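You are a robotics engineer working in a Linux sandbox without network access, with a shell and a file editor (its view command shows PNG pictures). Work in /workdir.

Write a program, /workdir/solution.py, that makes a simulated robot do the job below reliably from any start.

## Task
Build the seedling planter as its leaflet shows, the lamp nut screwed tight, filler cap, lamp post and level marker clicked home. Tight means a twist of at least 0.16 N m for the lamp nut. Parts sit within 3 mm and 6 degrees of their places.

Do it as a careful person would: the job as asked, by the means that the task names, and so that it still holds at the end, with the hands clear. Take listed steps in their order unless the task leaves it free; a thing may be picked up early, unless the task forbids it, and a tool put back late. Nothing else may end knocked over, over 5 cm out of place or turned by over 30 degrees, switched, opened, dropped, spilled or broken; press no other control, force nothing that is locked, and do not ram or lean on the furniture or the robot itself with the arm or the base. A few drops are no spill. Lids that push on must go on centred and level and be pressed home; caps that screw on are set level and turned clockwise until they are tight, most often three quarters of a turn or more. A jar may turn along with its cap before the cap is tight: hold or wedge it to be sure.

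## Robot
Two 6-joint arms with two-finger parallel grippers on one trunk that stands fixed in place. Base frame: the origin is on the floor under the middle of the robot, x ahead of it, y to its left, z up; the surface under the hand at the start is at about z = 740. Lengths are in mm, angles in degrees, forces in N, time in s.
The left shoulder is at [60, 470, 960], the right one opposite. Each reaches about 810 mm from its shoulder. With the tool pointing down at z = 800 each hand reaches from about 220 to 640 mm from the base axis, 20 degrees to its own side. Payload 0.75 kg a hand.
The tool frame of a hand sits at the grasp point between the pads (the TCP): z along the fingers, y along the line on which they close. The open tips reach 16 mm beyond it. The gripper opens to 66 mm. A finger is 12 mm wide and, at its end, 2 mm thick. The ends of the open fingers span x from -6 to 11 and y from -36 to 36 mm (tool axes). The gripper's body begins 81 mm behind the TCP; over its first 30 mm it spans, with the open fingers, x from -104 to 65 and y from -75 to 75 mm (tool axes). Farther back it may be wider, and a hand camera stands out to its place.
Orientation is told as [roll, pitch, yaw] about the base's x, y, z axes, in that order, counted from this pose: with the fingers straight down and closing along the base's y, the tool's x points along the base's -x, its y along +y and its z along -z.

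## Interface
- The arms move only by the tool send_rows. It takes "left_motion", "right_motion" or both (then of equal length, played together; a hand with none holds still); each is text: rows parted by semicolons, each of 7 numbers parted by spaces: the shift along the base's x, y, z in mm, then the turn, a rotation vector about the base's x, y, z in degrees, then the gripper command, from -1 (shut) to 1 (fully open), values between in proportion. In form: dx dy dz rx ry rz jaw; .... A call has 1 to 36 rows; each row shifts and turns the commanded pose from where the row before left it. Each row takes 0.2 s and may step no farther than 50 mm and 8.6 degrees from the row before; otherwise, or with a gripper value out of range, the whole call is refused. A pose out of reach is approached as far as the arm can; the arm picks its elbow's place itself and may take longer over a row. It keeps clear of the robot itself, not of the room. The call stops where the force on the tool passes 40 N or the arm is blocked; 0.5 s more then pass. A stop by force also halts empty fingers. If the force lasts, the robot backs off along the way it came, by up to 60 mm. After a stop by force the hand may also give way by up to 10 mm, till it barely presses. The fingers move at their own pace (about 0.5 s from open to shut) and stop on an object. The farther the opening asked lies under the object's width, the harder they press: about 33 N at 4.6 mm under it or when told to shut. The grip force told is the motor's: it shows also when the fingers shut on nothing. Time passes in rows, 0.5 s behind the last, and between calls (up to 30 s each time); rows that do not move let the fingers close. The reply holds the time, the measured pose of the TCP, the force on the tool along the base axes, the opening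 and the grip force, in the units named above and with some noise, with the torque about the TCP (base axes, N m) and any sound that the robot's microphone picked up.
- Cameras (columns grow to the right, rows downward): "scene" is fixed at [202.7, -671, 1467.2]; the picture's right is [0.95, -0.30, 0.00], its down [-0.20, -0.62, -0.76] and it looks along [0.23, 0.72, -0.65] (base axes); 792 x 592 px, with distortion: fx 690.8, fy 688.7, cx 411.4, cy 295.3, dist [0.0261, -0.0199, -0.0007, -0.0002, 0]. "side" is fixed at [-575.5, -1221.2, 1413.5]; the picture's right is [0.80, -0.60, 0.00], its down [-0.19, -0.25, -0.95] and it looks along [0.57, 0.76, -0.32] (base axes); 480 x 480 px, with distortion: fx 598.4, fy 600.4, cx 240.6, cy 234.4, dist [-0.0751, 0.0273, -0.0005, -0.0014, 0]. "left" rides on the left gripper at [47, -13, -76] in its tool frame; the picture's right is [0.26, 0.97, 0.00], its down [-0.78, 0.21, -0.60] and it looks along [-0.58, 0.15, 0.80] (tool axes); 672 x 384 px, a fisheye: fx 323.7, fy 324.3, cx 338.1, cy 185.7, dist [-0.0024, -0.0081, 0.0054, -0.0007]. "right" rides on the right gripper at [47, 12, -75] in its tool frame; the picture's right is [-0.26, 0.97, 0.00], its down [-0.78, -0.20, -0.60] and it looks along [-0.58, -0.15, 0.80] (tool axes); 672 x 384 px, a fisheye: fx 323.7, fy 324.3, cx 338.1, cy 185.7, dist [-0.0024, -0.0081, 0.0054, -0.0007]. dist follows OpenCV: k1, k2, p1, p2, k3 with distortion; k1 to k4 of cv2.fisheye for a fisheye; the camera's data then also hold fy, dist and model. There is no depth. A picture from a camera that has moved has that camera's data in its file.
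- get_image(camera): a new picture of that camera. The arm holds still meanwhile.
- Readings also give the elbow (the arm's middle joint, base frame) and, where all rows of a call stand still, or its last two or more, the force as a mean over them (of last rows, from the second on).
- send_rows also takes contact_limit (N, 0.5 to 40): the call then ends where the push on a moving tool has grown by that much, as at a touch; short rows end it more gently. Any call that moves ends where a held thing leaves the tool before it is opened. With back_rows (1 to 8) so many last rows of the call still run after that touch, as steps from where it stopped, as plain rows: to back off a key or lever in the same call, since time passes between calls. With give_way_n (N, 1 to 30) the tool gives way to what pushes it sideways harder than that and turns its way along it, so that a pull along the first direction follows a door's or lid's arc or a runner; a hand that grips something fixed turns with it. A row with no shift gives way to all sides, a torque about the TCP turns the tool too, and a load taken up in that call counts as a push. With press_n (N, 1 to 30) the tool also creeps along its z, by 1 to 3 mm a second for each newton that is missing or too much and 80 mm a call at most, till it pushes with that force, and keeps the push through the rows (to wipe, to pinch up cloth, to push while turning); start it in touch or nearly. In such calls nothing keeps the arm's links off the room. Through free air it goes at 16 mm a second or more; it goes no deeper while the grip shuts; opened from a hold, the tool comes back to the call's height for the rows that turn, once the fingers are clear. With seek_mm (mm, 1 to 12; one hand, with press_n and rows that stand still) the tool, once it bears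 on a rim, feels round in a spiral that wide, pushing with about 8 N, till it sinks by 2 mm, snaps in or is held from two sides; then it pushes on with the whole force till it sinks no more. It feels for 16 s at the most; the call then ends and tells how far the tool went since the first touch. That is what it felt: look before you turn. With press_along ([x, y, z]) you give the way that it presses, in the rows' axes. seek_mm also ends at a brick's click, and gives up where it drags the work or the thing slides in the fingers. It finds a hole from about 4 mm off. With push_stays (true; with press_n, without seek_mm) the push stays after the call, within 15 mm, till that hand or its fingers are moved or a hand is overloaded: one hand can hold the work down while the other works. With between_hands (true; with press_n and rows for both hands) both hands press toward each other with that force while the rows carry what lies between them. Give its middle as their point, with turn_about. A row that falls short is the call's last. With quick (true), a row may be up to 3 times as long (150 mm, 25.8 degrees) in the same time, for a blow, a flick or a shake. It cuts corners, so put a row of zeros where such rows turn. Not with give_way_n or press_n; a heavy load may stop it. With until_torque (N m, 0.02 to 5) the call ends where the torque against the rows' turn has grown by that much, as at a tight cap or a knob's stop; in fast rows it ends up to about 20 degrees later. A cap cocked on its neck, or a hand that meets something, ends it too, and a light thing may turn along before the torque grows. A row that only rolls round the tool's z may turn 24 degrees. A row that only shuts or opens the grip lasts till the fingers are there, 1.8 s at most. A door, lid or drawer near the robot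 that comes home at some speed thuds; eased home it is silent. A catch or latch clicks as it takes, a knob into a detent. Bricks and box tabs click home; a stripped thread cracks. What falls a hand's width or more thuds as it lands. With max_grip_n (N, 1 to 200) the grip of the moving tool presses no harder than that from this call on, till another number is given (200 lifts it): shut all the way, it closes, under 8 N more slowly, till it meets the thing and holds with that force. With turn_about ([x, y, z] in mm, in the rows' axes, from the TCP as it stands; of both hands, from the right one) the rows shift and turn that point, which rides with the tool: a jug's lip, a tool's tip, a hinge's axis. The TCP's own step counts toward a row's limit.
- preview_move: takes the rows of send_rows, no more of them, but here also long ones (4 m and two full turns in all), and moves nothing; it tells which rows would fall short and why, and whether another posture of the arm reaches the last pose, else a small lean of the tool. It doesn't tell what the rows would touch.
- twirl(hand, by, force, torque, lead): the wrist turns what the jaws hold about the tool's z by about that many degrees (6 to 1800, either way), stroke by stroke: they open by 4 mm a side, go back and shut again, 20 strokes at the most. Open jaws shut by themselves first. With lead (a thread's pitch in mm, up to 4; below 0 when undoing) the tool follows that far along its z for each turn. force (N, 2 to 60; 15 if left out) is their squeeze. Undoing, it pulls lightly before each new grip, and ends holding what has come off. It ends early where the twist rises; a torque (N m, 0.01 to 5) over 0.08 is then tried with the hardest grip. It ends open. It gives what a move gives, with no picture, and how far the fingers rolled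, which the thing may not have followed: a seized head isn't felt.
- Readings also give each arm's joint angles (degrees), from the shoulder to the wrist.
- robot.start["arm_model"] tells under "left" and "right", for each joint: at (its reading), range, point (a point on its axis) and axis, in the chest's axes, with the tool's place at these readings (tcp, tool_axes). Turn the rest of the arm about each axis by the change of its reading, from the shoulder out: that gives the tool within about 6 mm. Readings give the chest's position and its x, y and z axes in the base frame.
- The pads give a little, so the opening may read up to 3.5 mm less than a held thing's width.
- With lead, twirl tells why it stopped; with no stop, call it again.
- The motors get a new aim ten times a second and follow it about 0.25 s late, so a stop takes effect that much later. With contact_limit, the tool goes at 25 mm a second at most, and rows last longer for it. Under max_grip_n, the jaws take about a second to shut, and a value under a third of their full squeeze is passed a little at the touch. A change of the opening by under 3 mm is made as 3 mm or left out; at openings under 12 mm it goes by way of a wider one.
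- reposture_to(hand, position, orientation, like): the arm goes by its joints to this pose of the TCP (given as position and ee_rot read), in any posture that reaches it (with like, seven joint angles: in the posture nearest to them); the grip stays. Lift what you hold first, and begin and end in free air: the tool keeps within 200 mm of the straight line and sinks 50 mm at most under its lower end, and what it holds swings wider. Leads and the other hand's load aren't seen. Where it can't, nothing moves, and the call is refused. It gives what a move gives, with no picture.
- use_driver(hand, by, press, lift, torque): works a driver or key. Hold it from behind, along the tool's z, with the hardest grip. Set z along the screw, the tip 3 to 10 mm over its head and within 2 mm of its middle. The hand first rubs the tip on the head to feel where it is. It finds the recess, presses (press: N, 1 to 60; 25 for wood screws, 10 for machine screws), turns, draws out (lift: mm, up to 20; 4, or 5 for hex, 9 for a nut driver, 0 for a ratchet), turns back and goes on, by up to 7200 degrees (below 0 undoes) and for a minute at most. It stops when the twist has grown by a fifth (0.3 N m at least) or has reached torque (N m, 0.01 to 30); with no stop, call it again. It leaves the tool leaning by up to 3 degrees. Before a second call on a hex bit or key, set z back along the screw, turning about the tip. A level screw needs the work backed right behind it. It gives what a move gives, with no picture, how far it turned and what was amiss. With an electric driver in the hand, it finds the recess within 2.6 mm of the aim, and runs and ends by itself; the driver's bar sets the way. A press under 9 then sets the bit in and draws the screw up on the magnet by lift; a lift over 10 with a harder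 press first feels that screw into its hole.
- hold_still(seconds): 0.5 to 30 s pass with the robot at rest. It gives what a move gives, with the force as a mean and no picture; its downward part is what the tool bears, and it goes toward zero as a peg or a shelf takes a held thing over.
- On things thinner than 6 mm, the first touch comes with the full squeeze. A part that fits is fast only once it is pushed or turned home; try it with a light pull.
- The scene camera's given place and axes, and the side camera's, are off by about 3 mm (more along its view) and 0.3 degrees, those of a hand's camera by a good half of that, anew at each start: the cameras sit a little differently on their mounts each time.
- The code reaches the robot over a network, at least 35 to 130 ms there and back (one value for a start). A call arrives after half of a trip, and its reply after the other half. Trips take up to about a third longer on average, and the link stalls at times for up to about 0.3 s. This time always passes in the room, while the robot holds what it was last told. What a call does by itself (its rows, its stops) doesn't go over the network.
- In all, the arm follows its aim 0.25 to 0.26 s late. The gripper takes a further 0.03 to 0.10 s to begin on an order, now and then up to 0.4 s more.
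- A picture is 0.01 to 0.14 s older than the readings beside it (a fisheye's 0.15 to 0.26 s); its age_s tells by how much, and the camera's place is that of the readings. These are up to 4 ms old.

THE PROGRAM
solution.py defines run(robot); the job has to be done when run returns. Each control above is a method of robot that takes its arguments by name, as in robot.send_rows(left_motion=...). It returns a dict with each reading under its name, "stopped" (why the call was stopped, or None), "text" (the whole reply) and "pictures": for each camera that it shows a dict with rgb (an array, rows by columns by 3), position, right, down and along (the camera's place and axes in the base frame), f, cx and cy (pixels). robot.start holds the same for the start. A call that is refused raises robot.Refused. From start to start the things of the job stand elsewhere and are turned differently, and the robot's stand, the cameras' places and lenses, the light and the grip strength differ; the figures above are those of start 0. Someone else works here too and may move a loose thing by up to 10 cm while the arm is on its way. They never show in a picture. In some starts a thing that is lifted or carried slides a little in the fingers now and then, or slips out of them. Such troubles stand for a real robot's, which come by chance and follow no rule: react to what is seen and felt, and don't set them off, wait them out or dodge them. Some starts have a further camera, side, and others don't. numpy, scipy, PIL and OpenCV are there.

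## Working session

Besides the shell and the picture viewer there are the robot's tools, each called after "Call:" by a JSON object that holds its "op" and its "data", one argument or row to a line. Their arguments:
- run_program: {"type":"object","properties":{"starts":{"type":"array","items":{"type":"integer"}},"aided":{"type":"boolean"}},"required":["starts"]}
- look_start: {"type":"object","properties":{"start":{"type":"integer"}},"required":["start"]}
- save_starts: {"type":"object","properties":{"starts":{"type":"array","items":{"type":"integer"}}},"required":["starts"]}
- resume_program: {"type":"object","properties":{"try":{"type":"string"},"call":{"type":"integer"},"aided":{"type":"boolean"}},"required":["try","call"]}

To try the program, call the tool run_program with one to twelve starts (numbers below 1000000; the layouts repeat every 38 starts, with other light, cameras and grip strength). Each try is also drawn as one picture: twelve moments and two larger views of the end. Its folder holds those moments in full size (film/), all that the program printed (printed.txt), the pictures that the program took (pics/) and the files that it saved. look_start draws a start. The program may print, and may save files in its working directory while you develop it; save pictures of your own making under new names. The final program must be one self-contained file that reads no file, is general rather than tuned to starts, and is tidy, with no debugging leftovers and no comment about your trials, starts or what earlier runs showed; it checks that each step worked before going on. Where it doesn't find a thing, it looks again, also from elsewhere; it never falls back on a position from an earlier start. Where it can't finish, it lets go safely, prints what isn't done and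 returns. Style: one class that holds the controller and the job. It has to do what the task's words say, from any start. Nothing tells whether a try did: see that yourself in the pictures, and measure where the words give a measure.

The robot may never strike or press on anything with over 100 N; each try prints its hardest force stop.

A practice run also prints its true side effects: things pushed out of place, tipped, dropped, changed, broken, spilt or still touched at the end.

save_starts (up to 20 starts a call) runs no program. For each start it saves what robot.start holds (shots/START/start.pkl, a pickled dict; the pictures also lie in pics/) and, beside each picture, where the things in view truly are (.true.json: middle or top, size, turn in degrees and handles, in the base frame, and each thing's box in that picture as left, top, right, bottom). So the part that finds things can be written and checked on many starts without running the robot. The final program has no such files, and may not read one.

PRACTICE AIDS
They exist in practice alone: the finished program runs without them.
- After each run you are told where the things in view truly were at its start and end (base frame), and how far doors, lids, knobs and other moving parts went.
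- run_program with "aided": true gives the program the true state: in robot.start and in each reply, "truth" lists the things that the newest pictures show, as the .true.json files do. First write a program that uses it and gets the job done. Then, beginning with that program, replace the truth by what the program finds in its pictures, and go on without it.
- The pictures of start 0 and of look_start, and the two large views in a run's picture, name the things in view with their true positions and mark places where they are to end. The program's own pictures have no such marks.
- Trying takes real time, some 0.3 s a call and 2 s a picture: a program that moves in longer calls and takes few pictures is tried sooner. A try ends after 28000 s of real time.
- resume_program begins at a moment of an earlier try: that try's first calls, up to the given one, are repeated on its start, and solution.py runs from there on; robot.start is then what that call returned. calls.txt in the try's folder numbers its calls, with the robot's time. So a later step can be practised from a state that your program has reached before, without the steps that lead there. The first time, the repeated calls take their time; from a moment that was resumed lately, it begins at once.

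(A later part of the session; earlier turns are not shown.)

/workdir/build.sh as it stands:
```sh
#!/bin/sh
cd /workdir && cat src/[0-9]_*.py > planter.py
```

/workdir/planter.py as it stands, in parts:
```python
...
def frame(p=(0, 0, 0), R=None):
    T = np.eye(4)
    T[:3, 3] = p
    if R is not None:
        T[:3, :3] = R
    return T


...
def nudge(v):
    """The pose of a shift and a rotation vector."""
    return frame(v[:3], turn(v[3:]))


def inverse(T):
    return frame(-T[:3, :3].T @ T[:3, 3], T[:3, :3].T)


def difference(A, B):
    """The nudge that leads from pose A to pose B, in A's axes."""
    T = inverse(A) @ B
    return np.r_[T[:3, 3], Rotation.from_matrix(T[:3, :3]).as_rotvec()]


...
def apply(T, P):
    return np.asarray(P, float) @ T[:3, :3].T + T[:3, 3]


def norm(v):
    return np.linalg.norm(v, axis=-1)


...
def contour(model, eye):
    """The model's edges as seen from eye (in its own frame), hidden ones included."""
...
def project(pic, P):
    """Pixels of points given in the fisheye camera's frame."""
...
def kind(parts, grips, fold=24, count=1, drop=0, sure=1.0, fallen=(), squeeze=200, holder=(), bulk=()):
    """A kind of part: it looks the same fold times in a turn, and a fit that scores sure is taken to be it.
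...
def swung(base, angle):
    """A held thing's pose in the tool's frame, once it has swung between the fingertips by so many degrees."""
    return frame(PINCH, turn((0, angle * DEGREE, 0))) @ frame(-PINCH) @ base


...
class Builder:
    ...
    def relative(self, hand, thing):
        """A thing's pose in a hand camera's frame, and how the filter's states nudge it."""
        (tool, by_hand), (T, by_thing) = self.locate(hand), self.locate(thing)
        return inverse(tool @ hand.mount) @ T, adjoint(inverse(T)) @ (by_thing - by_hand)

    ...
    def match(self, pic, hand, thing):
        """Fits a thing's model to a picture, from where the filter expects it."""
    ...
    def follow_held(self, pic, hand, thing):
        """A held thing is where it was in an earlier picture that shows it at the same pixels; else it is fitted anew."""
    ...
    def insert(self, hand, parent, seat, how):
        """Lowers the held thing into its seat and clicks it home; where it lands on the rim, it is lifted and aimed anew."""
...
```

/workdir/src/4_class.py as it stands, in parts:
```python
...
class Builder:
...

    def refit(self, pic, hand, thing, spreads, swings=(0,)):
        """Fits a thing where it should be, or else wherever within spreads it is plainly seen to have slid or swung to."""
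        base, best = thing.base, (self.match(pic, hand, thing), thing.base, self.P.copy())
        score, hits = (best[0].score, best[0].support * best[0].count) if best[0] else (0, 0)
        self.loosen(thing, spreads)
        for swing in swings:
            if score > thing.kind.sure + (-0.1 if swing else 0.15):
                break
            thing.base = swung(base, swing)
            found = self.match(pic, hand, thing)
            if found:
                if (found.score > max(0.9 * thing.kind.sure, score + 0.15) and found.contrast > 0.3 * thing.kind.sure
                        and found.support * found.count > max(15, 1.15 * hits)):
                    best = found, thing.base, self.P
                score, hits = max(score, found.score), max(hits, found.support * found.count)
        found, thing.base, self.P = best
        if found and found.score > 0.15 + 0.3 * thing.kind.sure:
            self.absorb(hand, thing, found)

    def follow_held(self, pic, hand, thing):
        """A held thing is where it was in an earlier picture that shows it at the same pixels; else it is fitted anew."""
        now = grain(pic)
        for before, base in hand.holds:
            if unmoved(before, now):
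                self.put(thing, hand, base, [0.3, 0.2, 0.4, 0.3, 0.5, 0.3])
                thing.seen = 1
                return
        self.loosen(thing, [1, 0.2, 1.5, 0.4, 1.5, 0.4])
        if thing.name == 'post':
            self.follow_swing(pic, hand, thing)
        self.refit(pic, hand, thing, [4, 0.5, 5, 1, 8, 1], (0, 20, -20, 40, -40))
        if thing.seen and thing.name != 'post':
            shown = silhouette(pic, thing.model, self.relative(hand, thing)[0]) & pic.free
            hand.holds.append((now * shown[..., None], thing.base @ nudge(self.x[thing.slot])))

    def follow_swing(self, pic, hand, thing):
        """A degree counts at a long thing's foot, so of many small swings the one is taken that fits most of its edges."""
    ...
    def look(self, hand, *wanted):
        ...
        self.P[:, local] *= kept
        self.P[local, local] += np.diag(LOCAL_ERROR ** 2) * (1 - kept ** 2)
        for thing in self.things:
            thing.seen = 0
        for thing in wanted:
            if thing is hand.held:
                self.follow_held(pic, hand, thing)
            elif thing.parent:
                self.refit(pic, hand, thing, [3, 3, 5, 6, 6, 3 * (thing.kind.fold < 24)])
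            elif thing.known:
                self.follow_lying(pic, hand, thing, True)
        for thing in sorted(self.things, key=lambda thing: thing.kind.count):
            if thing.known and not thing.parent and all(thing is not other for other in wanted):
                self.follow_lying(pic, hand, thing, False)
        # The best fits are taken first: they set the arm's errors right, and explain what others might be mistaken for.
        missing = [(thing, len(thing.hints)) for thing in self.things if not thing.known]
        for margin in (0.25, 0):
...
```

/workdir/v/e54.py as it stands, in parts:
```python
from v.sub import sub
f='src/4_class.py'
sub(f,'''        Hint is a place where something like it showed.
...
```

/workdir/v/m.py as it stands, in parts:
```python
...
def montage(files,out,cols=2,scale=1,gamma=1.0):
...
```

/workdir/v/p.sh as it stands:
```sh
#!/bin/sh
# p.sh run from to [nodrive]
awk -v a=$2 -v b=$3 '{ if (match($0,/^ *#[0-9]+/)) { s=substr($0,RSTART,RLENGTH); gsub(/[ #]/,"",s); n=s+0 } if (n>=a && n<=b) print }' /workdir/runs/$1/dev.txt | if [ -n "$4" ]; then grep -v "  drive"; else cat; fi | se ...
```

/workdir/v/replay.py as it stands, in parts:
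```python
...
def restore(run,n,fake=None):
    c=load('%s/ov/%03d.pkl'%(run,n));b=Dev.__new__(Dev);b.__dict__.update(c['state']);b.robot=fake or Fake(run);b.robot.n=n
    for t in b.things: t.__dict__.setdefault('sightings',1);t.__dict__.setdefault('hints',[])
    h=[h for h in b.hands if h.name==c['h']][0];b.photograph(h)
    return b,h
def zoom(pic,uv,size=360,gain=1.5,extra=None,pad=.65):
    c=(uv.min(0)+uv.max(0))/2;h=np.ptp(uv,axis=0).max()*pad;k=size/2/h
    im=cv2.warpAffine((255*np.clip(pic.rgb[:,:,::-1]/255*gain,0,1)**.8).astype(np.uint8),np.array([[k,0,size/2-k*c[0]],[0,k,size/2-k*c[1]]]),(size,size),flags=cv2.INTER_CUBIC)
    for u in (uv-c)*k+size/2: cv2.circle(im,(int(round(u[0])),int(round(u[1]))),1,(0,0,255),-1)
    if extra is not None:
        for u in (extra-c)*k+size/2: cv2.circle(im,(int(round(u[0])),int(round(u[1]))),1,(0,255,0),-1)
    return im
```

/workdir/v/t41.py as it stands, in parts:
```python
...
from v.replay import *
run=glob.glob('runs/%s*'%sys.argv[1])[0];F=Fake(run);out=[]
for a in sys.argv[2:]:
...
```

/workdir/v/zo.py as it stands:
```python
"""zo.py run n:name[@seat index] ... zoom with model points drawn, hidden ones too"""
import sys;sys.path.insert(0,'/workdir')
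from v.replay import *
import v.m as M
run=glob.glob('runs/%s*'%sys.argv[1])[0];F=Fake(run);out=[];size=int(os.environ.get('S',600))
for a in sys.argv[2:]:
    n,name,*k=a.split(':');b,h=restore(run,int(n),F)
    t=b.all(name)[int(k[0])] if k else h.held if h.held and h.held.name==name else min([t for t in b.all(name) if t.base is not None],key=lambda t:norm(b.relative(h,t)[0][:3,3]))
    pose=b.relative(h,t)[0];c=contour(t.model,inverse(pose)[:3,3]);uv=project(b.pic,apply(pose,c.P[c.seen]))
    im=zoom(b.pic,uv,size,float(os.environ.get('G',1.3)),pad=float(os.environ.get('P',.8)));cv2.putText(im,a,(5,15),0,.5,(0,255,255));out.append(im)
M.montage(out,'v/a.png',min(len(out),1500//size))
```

```bash
cd /workdir && G=1.4 P=1.0 S=480 python v/zo.py 038_start71 165:float 167:float 172:float 183:float 187:float 200:float && cp v/a.png v/b.png; v/p.sh 038_start75 126 172 1; v/p.sh 038_start71 610 622 1;  v/p.sh 038_start71 640 650 1
```

```text
#132 grip 0 gap 6.7 F 33.6
#134 look l float[0.80/0.56/35] d=[0.6 -0.8 10.7 15.9 -0.5 -0.]
#136 look l float[] d=[0.3 -0.4 0.5 0. -0. 0.] trough[1.00/0.98/101] d=[0.1 -0.5 0. -0. -0. -0.]
#139 look l float[0.59/0.27/49] d=[0. 1. -0.6 0.5 -0.1 0.] trough[0.97/0.90/88] d=[-0.1 0.1 -0. 0. -0. -0.]
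#139 miss float [1.2 -1.4 13.3 -0. -0.7 0.]
#141 look l float[] d=[-0. -0.1 -0.1 -0. 0. -0.] trough[1.00/0.93/98] d=[-0.1 -0.2 0. -0. -0. 0.]
#148 look l float[] d=[-0. -0.8 0.7 -0.4 0.1 -0.] trough[1.00/0.82/94] d=[0.1 0. -0. -0. -0. 0.]
#148 miss float [-0. -1.1 13.9 -0.8 -0.2 -0.4]
#150 look l float[] d=[-0.1 0. -0.1 -0. 0. -0.] trough[0.97/0.90/93] d=[-0. 0. 0. -0. -0. -0.]
#157 look l float[0.72/0.35/39] d=[0.1 -1.1 1. -0.6 -0.3 -0.] trough[1.00/0.84/93] d=[-0.1 0. -0. -0. -0. -0.]
#157 miss float [0.8 0. 14.3 -1. -0.4 0.1]
#159 look l float[] d=[0. -0. -0.2 0. 0. -0.] trough[1.00/0.95/97] d=[0.1 -0.1 0. 0. 0. 0.]
#166 look l float[0.48/0.21/46] d=[-0.2 -1.8 1.1 -1.3 0.3 -0.] trough[1.00/0.89/88] d=[-0.1 0.2 -0. -0. -0. 0.]
#166 miss float [0.7 -3.8 16.9 -1.9 -0. -0.1]
#168 look l float[] d=[0.1 -0. -0. 0. 0. 0.] trough[0.97/0.92/102] d=[0.1 -0.1 0. -0. -0. -0.]
#171 look l float[] d=[0.2 3.1 -1.7 2. -0.1 0.1] trough[1.00/0.87/78] d=[-0.1 0. 0. 0. -0. 0.]
#171 miss float [1. 3. 12. 1.7 -0.1 -0.]
Trouble: the float does not go in.
#171 SET DOWN float (262.0,140.0,740.0 y150.0 l0.0)
#610 look r post[0.91/0.76/93] d=[0.3 0.2 0.4 0.2 -0.1 -0.6] trough[0.58/0.51/45] d=[0. 0. 0. 0. -0. -0.] deck[1.00/0.96/39] d=[-0.1 0. -0. 0. -0. 0.]
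#610 miss post [0.3 0.2 0.4 0.2 -0.1 -0.6]
#610 CHECKPOINT fit_in head t=1056 real 1819
#610 PICK head (502.6,-281.4,740.3 y171.3 l0.1) right cost 0.1 tilt 10 [21. 42. -3. 8. 48. -72.]
#612 look r head[0.94/0.82/142] d=[0. 0.8 -0. 0. 0. -0.]
#619 grip 0 gap 27.3 F 26.3
#621 look r head[0.99/0.80/67] d=[-0.1 -0.2 0.2 0.2 -0.3 -0.]
#640 look r head[] d=[-0.1 0.1 -0.2 0. -0. 0.] post[0.90/0.87/61] d=[0.1 0. 0.1 -0. 0. 0.]
#640 miss head [0.5 -0.4 21.5 -0.4 0.3 0.]
#642 look r head[] d=[-0. 0.1 -0. 0. 0. -0.] post[0.89/0.80/53] d=[0. -0.1 0. -0. 0. 0.]
#645 look r head[] d=[-0.1 -0. -0.1 0. -0. -0.] post[0.89/0.91/63] d=[0.2 0. 0.1 -0. 0. 0.]
#645 miss head [-0.1 -1.4 13.3 -0.2 0.1 -0.1]
#646 miss head [-0.2 -1.5 1.3 -0.4 0.2 -0.]
#647 grip 37 gap 37.4 F 0.0
#649 look r head[0.97/0.88/78] d=[-0.3 0. -0. 2.7 0.1 0.1] post[0.78/-0.01/51] d=[-0.1 0.1 0. 0.1 -0. -0.]
#649 miss head [-0.2 0.1 -0. 2.6 0.1 0.1]
#649 CHECKPOINT fit_in nut t=1118 real 1960
#649 PICK nut (262.5,-178.5,740.0 y0.2 l0.1) right cost 0.9 tilt 0 [56. 27. 26. -4. 37. -144.]
```

View /workdir/v/b.png

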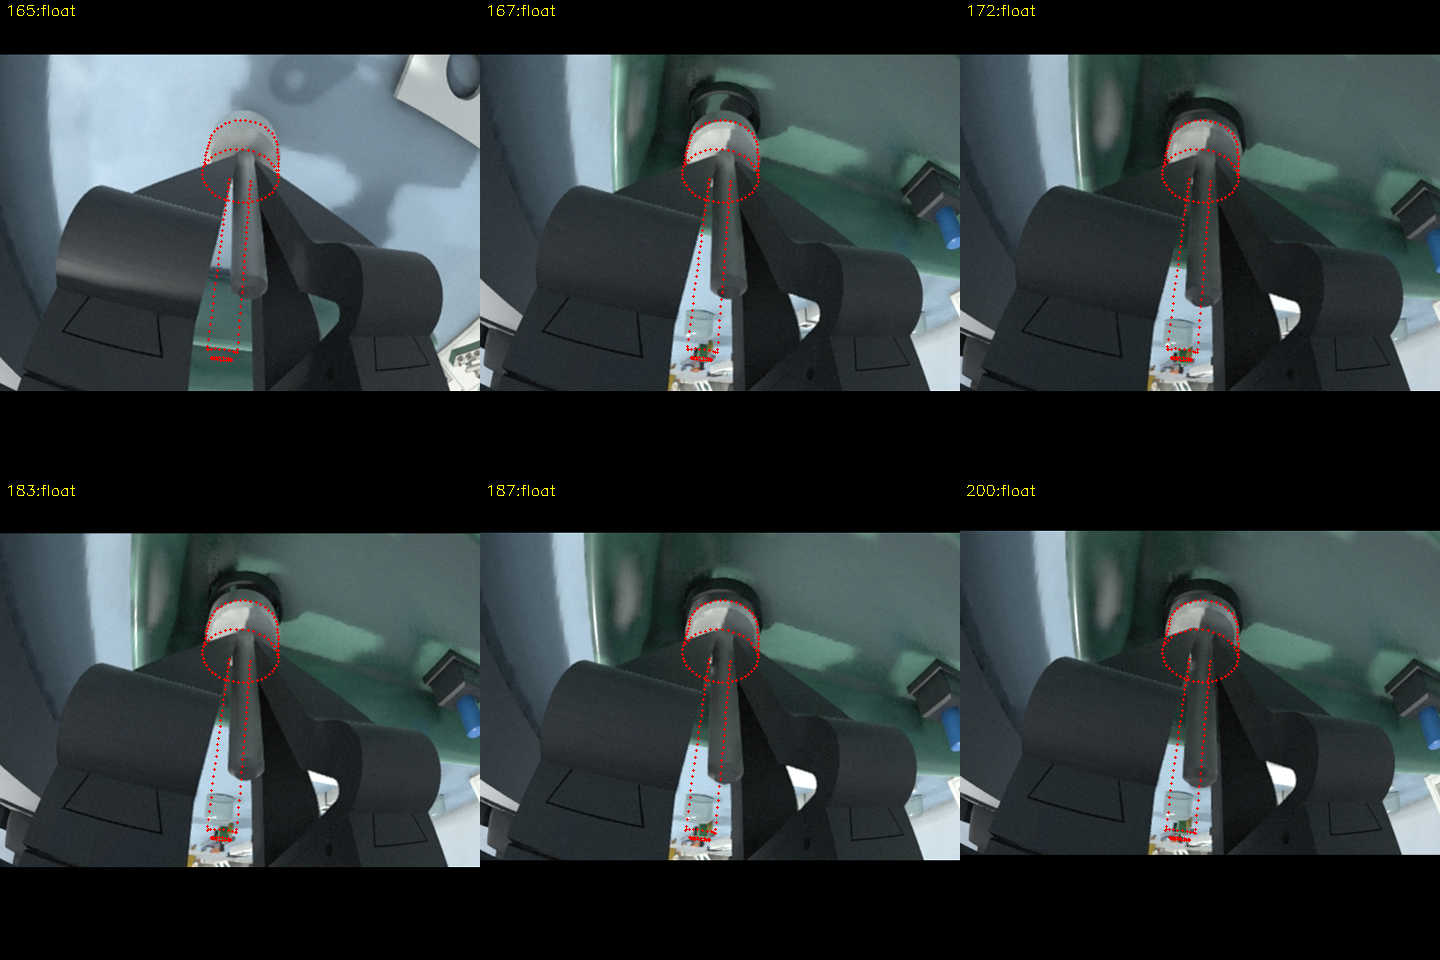

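```bash
cd /workdir && cat > v/t46.py <<'E'
"""all looks at a held thing where the fit jumped: print candidates"""
import sys,re;sys.path.insert(0,'/workdir')
import glob,os
for run in sorted(glob.glob('runs/03[4-8]*')):
    f=run+'/dev.txt' if os.path.exists(run+'/dev.txt') else run+'/printed.txt'
    held=None
    for l in open(f):
        m=re.match(r'#(\d+) PICK (\w+)',l)
        if m: name=m[2]
        if re.match(r'#\d+  grip 0',l): held=name
        elif re.match(r'#\d+  grip',l) or l.startswith('Trouble: the %s slipped'%held): held=None
        m=re.match(r'#(\d+)  look (\w) (!?)(\w+)\[([^\]]*)\] d=\[([^\]]*)\]',l)
        if m and m[4]==held:
            d=[float(x) for x in m[6].split()]
            if max(map(abs,d[:3]))>4 or max(map(abs,d[3:5]))>7: print(run[5:],m[1],m[3]+m[4],m[5],d)
E
python v/t46.py
```

```text
034_start41 70 cap 0.95/0.85/39 [1.3, 0.4, -6.0, 0.1, -0.9, -0.1]
034_start58 335 plug 0.82/0.65/69 [-0.4, 28.9, 12.2, 39.6, 0.8, 0.4]
034_start66 542 post 0.89/0.64/44 [-4.5, -2.6, -0.0, -0.4, 1.5, 0.1]
035_start49 464 dome 0.80/0.43/35 [-1.4, 0.2, 4.1, 0.1, 0.4, -0.0]
035_start49 468 dome  [1.4, -0.2, -4.4, -0.1, -0.4, -0.0]
035_start55 579 deck 0.68/0.64/56 [6.4, -0.2, 0.0, -0.2, -0.5, -0.2]
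035_start61 35 float 0.77/0.78/43 [0.9, 4.4, 3.4, 16.4, -4.6, 0.0]
035_start61 166 deck 1.00/0.79/89 [-0.2, 0.5, -4.8, 0.3, -0.3, 0.0]
035_start69 398 plug 0.85/0.74/66 [-0.3, 0.6, -4.6, 0.3, -0.8, -0.0]
036_start43 444 post 0.96/0.12/28 [5.9, 0.9, 0.0, 0.3, -2.2, 0.3]
036_start46 414 dome 0.56/0.34/48 [2.0, -4.5, 0.6, -6.7, -3.5, -0.0]
036_start46 416 dome  [-2.5, 4.8, 0.2, 6.8, 3.5, 0.0]
036_start52 60 float 0.62/0.56/37 [-1.9, -3.9, 5.0, -5.5, 3.2, 0.0]
036_start52 368 plug 0.90/0.71/29 [2.2, -1.4, -4.3, -2.4, -3.7, 0.0]
037_start39 50 float 0.79/0.59/49 [-3.2, -5.0, 1.7, -15.8, 8.9, 0.0]
037_start42 41 pump 0.74/0.66/68 [-0.3, 3.6, -5.8, 0.8, -0.5, 1.5]
037_start42 462 post 0.88/0.46/41 [-5.3, -0.1, -1.0, 0.1, 1.9, -0.0]
037_start48 96 float 0.74/0.81/43 [-1.9, 5.3, 2.7, 17.2, 4.9, -0.0]
037_start48 465 post 0.63/0.84/38 [4.7, -2.0, 0.4, -0.6, -1.9, 0.1]
037_start48 467 post 0.87/0.72/46 [-6.3, 0.4, -0.5, 0.2, 2.3, -0.2]
037_start51 464 post 0.48/0.82/42 [-4.3, -0.4, 0.3, -0.1, 1.3, -0.0]
037_start64 238 pot 0.82/0.56/60 [-7.2, 5.8, 0.4, 10.2, 12.1, 0.1]
037_start64 483 post 1.00/0.70/33 [-1.0, -1.2, 4.4, -0.3, 0.3, -0.0]
037_start65 486 post 0.75/0.90/80 [-4.9, 0.8, 0.7, 0.3, 1.6, -0.2]
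038_start59 204 deck 0.88/0.70/66 [-0.7, 0.7, -4.7, 0.1, -0.2, -0.1]
038_start63 50 float 1.00/0.70/40 [-2.2, -3.7, 5.1, -14.9, 9.2, -0.0]
038_start63 458 post 0.60/0.73/42 [4.5, -1.0, 0.8, -0.2, -1.7, 0.4]
038_start63 468 post 0.68/0.58/53 [-8.1, -0.6, 0.6, -0.2, 3.0, 0.2]
038_start71 165 float 0.71/0.41/33 [-0.1, 0.0, 7.9, 16.9, -0.1, -0.0]
038_start73 160 deck 0.86/0.75/57 [0.2, 0.9, -5.4, -0.1, -0.2, -0.1]
038_start73 383 dome 0.65/0.42/60 [-1.3, -0.1, -4.7, 0.5, 0.8, 0.0]
038_start73 451 post 0.53/0.82/88 [1.2, 4.8, -6.3, 2.4, -0.4, -0.0]
038_start73 463 post 0.62/0.75/88 [1.1, -7.6, -0.5, -2.7, -0.2, -0.0]
038_start73 468 post 0.56/0.82/85 [0.3, -4.7, 1.1, -1.5, -0.0, -0.0]
038_start73 474 post 0.58/0.82/79 [0.6, -6.4, 0.4, -2.1, -0.2, 0.0]
038_start73 480 post 0.50/0.80/84 [0.1, 4.7, 1.3, 1.6, -0.1, 0.1]
038_start73 483 post 0.89/0.67/88 [4.3, 6.4, 0.3, 2.4, -1.6, -0.1]
038_start73 503 post 0.68/0.81/79 [7.0, 1.8, 0.0, 0.6, -2.5, -0.2]
038_start74 119 pump 0.78/0.44/83 [-0.9, 0.9, -6.0, -0.5, -0.4, 0.1]
038_start74 156 deck 0.90/0.70/64 [0.1, 0.8, -4.9, 0.0, -0.1, -0.1]
038_start74 342 plug 0.90/0.82/29 [-4.5, 0.8, -5.6, 1.5, 5.3, -0.0]
038_start74 444 post 0.86/0.46/44 [0.8, 4.4, -0.3, 1.6, -0.4, 0.0]
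038_start75 134 float 0.80/0.56/35 [0.6, -0.8, 10.7, 15.9, -0.5, -0.0]
038_start75 521 post 0.65/0.64/43 [-4.9, -1.6, 0.4, -0.6, 1.6, 0.1]
038_start77 39 float 0.84/0.62/45 [0.6, -3.3, 3.1, -16.5, -4.8, 0.1]
038_start77 267 pot 0.68/0.57/60 [-4.0, 7.9, 1.3, 13.4, 5.8, 0.2]
```

```bash
cd /workdir && cat > v/zm.py <<'E'
"""zm.py run:n:name ... zooms from several runs"""
import sys;sys.path.insert(0,'/workdir')
from v.replay import *
import v.m as M
out=[];size=int(os.environ.get('S',400))
for a in sys.argv[1:]:
    r,n,name,*k=a.split(':');run=glob.glob('runs/%s*'%r.replace('_','_start'))[0];b,h=restore(run,int(n))
    t=b.all(name)[int(k[0])] if k else h.held if h.held and h.held.name==name else min([t for t in b.all(name) if t.base is not None],key=lambda t:norm(b.relative(h,t)[0][:3,3]))
    pose=b.relative(h,t)[0];c=contour(t.model,inverse(pose)[:3,3]);uv=project(b.pic,apply(pose,c.P[c.seen]))
    im=zoom(b.pic,uv,size,float(os.environ.get('G',1.4)),pad=float(os.environ.get('P',.8)));cv2.putText(im,a,(5,15),0,.5,(0,255,255));out.append(im)
M.montage(out,'v/a.png',min(len(out),1600//size))
E
P=0.65 python v/zm.py 035_61:35:float 037_39:50:float 037_48:96:float 038_63:50:float 038_77:39:float 036_52:60:float 038_75:134:float 034_58:335:plug 037_64:238:pot 038_77:267:pot 038_74:342:plug 036_46:414:dome
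```

```text
(no output)
```

View /workdir/v/a.png

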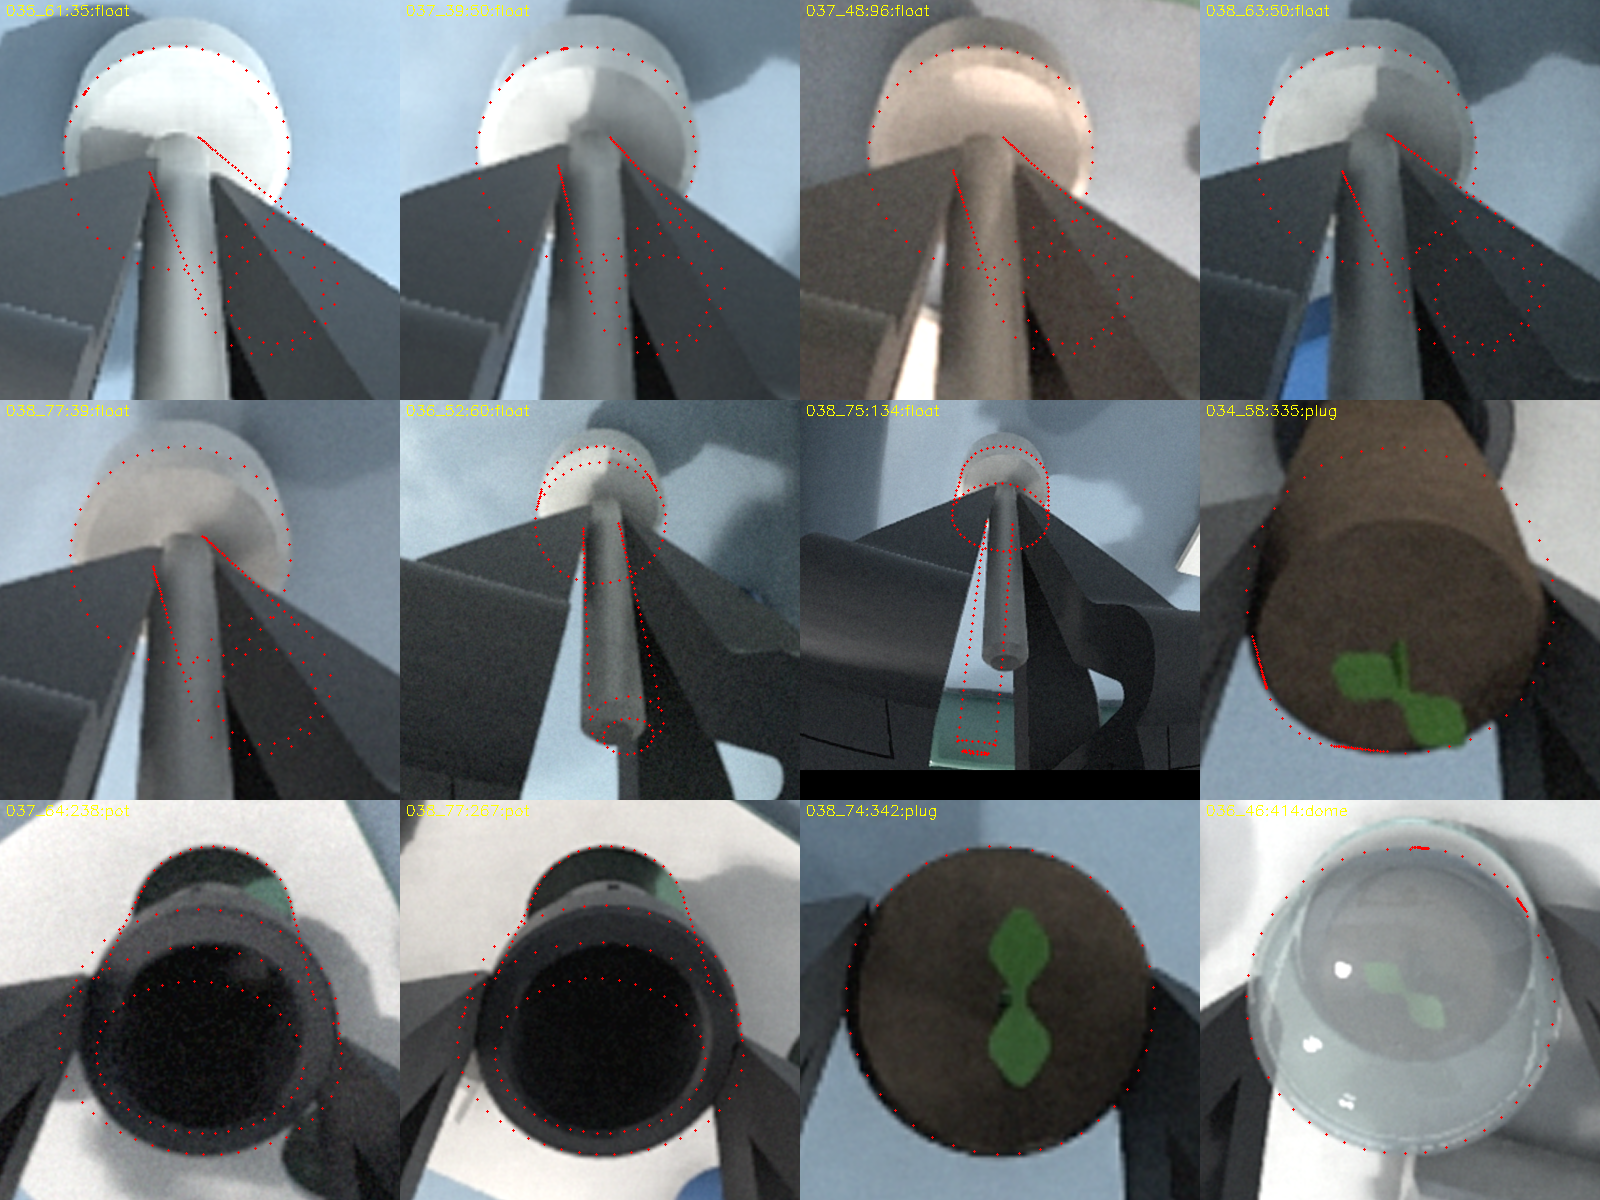

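```bash
cd /workdir && cat > v/t47.py <<'E'
"""redo follow_held from the pose before the look"""
import sys,re;sys.path.insert(0,'/workdir')
from v.replay import *
import v.m as M
out=[]
for a in sys.argv[1:]:
    r,n=a.split(':')[:2];run=glob.glob('runs/%s*'%r.replace('_','_start'))[0];b,h=restore(run,int(n));t=h.held
    f=run+'/dev.txt' if os.path.exists(run+'/dev.txt') else run+'/printed.txt'
    l=next(l for l in open(f) if l.startswith('#%s  look'%n));d=np.array(re.search(r'd=\[([^\]]*)\]',l)[1].split(),float)*D6
    before=t.base@nudge(b.x[t.slot])@inverse(nudge(d));b.put(t,h,before,[1,.5,1,.8,1,1.2]);h.holds=[];t.seen=0;b.fits=[];was=b.pose(t)
    b.follow_held(b.pic,h,t)
    print(a,t.name,' '.join('%.2f/%.2f/%d%s'%(e[1].support,e[1].contrast,e[1].count,'*'*e[2]) for e in b.fits[-7:]),(difference(was,b.pose(t))/D6).round(1))
    pose=b.relative(h,t)[0];c=contour(t.model,inverse(pose)[:3,3]);uv=project(b.pic,apply(pose,c.P[c.seen]))
    im=zoom(b.pic,uv,400,1.4,pad=.65);cv2.putText(im,a,(5,15),0,.5,(0,255,255));out.append(im)
M.montage(out,'v/a.png',4)
E
python v/t47.py 035_61:35 037_39:50 037_48:96 038_63:50 038_77:39 036_52:60 038_75:134 038_71:165 034_58:335 037_64:238 038_77:267 038_74:342 036_46:414 034_41:70 035_61:166 035_69:398 036_52:368 037_42:41 038_59:204 038_73:160 038_73:383 038_74:119 038_74:156 035_49:464
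```

```text
035_61:35 float 1.00/0.54/43* [-0.4 -0.4  1.4 -0.2 -0.   0. ]
037_39:50 float 0.36/0.32/42 0.51/0.49/41 0.47/0.31/51 0.83/0.61/46* [ -3.2  -5.    1.9 -15.8   9.    0.1]
037_48:96 float 0.41/0.39/39 0.57/0.49/37 0.52/0.31/46 0.73/0.78/45* [-1.9  5.2  2.8 17.   5.   0.1]
038_63:50 float 0.35/0.38/40 0.59/0.51/39 0.56/0.34/49 1.00/0.71/39* [ -2.1  -3.6   5.3 -14.9   8.9   0. ]
038_77:39 float 0.29/0.44/41 0.38/0.58/39 0.42/0.35/55 0.86/0.68/44* [  0.6  -3.5   3.3 -16.2  -4.3  -0.1]
036_52:60 float 0.43/0.47/37 0.65/0.56/37* [-1.9 -3.9  5.1 -5.4  3.2 -0. ]
038_75:134 float 0.44/0.36/41 0.61/0.58/38 0.83/0.58/35* [ 0.6 -0.8 10.8 15.8 -0.5  0. ]
038_71:165 float 0.88/0.22/41* 0.47/0.49/38 [-0.2  0.4  0.3 -0.3  0.1  0. ]
034_58:335 plug 0.76/0.56/62* 0.81/0.63/63 [ 0.3 -0.1  0.3 -0.6 -0.3  0. ]
037_64:238 pot 0.38/0.41/47 0.47/0.38/49 0.81/0.56/59* [-7.2  5.8  0.7 10.1 11.6  0.1]
038_77:267 pot 0.53/0.41/45 0.58/0.39/45 0.67/0.63/58* [-3.8  7.7 -0.1 12.9  5.5  0.3]
038_74:342 plug 0.67/0.46/27 0.90/0.82/29* [-4.6  0.8 -5.6  1.5  5.4 -0. ]
036_46:414 dome 0.43/0.02/47* 0.53/0.29/34 [ 0.6 -1.3  1.1 -0.6 -0.3 -0. ]
034_41:70 cap 0.55/0.67/38 0.97/0.85/39* [ 1.2  0.4 -6.2  0.1 -1.1 -0.1]
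035_61:166 deck 1.00/0.79/89* [-0.2  0.5 -4.9  0.3 -0.3 -0. ]
035_69:398 plug 0.85/0.79/65* [-0.8  1.  -2.2 -0.2 -1.6 -0. ]
036_52:368 plug 0.57/0.44/28 0.86/0.73/29* [ 2.1 -1.3 -4.3 -2.3 -3.6  0. ]
037_42:41 pump 0.50/0.49/60 0.65/0.59/66* [-0.4  3.7 -5.2  2.2 -0.   2.3]
038_59:204 deck 0.93/0.72/66* [-0.7  0.6 -4.7  0.2 -0.2 -0.2]
038_73:160 deck 0.81/0.60/55 0.94/0.73/57* [ 0.4  0.9 -5.8  0.  -0.2 -0.1]
038_73:383 dome 0.59/0.34/61* [-1.7 -0.2 -3.2 -0.   0.8 -0. ]
038_74:119 pump 0.50/0.35/68 0.82/0.46/83* [-0.7  0.8 -6.3 -0.5 -0.5  0.1]
038_74:156 deck 0.88/0.70/64* 0.90/0.74/64 [ 0.1  0.7 -4.8  0.  -0.  -0.1]
035_49:464 dome 0.51/0.25/37 0.80/0.42/35* [-1.4  0.2  4.1  0.1  0.4 -0. ]
```

```bash
cd /workdir && cat > v/e55.py <<'E'
from v.sub import sub
f='src/4_class.py'
sub(f,'''    def refit(self, pic, hand, thing, spreads, swings=(0,)):
        """Fits a thing where it should be, or else wherever within spreads it is plainly seen to have slid or swung to."""
        base, best = thing.base, (self.match(pic, hand, thing), thing.base, self.P.copy())
''','''    def refit(self, pic, hand, thing, spreads, bases):
        """Fits a thing where it should be, or else wherever it is plainly seen within spreads of one of the bases."""
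        best = self.match(pic, hand, thing), thing.base, self.P.copy()
''')
sub(f,'''        for swing in swings:
            if score > thing.kind.sure + (-0.1 if swing else 0.15):
                break
            thing.base = swung(base, swing)
''','''        for base in bases:
            if score > thing.kind.sure + (0.15 if base is bases[0] else -0.1):
                break
            thing.base = base
''')
sub(f,'''        if thing.name == 'post':
            self.follow_swing(pic, hand, thing)
        self.refit(pic, hand, thing, [4, 0.5, 5, 1, 8, 1], (0, 20, -20, 40, -40))
        if thing.seen and thing.name != 'post':
''','''        if thing.name == 'post':
            self.follow_swing(pic, hand, thing)
            return self.refit(pic, hand, thing, [4, 0.5, 5, 1, 8, 1], [swung(thing.base, a) for a in (0, 20, -20, 40, -40)])
        self.refit(pic, hand, thing, [2.5, 0.5, 2.5, 1, 3, 1], [frame(-4 * self.pose(hand)[2, :3]) @ thing.base])
        if thing.seen:
''')
sub(f,'''[3, 3, 5, 6, 6, 3 * (thing.kind.fold < 24)])''','''[3, 3, 5, 6, 6, 3 * (thing.kind.fold < 24)], [thing.base])''')
sub(f,'''        """A held thing is where it was in an earlier picture that shows it at the same pixels; else it is fitted anew."""
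''','''        """A held thing is where it was in an earlier picture that shows it at the same pixels; else it is fitted anew.

        It may have slid down in the fingers, and the long post may have swung between them.
        """
''')
E
PYTHONPATH=. python v/e55.py && ./build.sh && python v/t47.py 035_61:35 037_39:50 037_48:96 038_63:50 038_77:39 036_52:60 038_75:134 038_71:165 034_58:335 037_64:238 038_77:267 038_74:342 036_46:414 034_41:70 035_61:166 035_69:398 036_52:368 037_42:41 038_59:204 038_73:160 038_73:383 038_74:119 038_74:156 035_49:464
```

```text
035_61:35 float 1.00/0.54/43* [-0.4 -0.4  1.4 -0.2 -0.   0. ]
037_39:50 float 0.36/0.32/42* 0.49/0.47/43 [-1.6 -1.9  2.3 -0.1  0.6 -0. ]
037_48:96 float 0.41/0.39/39* 0.38/0.27/39 [-0.6  1.7  1.5 -0.2 -0.2  0. ]
038_63:50 float 0.35/0.38/40* 0.41/0.36/39 [-1.6 -2.8  1.1 -1.6  1.   0. ]
038_77:39 float 0.29/0.44/41 0.95/0.35/44* [-0.3  1.  -0.4 -0.  -0.1  0. ]
036_52:60 float 0.43/0.47/37* 0.51/0.56/37 [-2.  -3.2  0.8 -1.9  1.2  0. ]
038_75:134 float 0.44/0.36/41* 0.40/0.41/40 [ 0.4 -1.4  1.8  0.9 -0.6  0. ]
038_71:165 float 0.88/0.22/41* 0.44/0.34/39 [-0.2  0.4  0.3 -0.3  0.1  0. ]
034_58:335 plug 0.76/0.56/62* 0.58/0.46/65 [ 0.3 -0.1  0.3 -0.6 -0.3  0. ]
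037_64:238 pot 0.38/0.41/47* 0.46/0.38/48 [-1.   0.1 -3.  -0.2  0.  -0.1]
038_77:267 pot 0.53/0.41/45* 0.63/0.47/46 [-0.9  0.6 -2.   0.3  0.  -0. ]
038_74:342 plug 0.67/0.46/27 0.93/0.81/29* [-1.4 -0.  -6.2  0.5  1.7 -0. ]
036_46:414 dome 0.43/0.02/47* 0.53/0.28/43 [ 0.6 -1.3  1.1 -0.6 -0.3 -0. ]
034_41:70 cap 0.55/0.67/38 0.95/0.85/39* [ 1.2  0.4 -6.2  0.1 -1.  -0.1]
035_61:166 deck 1.00/0.79/89* [-0.2  0.5 -4.9  0.3 -0.3 -0. ]
035_69:398 plug 0.85/0.79/65* [-0.8  1.  -2.2 -0.2 -1.6 -0. ]
036_52:368 plug 0.57/0.44/28 0.86/0.73/29* [-0.1 -0.1 -5.1 -0.8 -1.   0. ]
037_42:41 pump 0.50/0.49/60 0.75/0.68/68* [-0.1  3.4 -6.2  0.7 -0.6  2.8]
038_59:204 deck 0.93/0.72/66* [-0.7  0.6 -4.7  0.2 -0.2 -0.2]
038_73:160 deck 0.81/0.60/55 0.94/0.76/57* [ 0.4  0.9 -5.9  0.1 -0.2 -0.1]
038_73:383 dome 0.59/0.34/61* [-1.7 -0.2 -3.2 -0.   0.8 -0. ]
038_74:119 pump 0.50/0.35/68 0.89/0.47/82* [-0.7  0.6 -8.   0.2 -0.1 -0. ]
038_74:156 deck 0.88/0.70/64* 0.88/0.74/64 [ 0.1  0.7 -4.8  0.  -0.  -0.1]
035_49:464 dome 0.51/0.25/37* 0.32/0.23/37 [ 0.4 -0.1  0.5 -0.  -0.   0. ]
```

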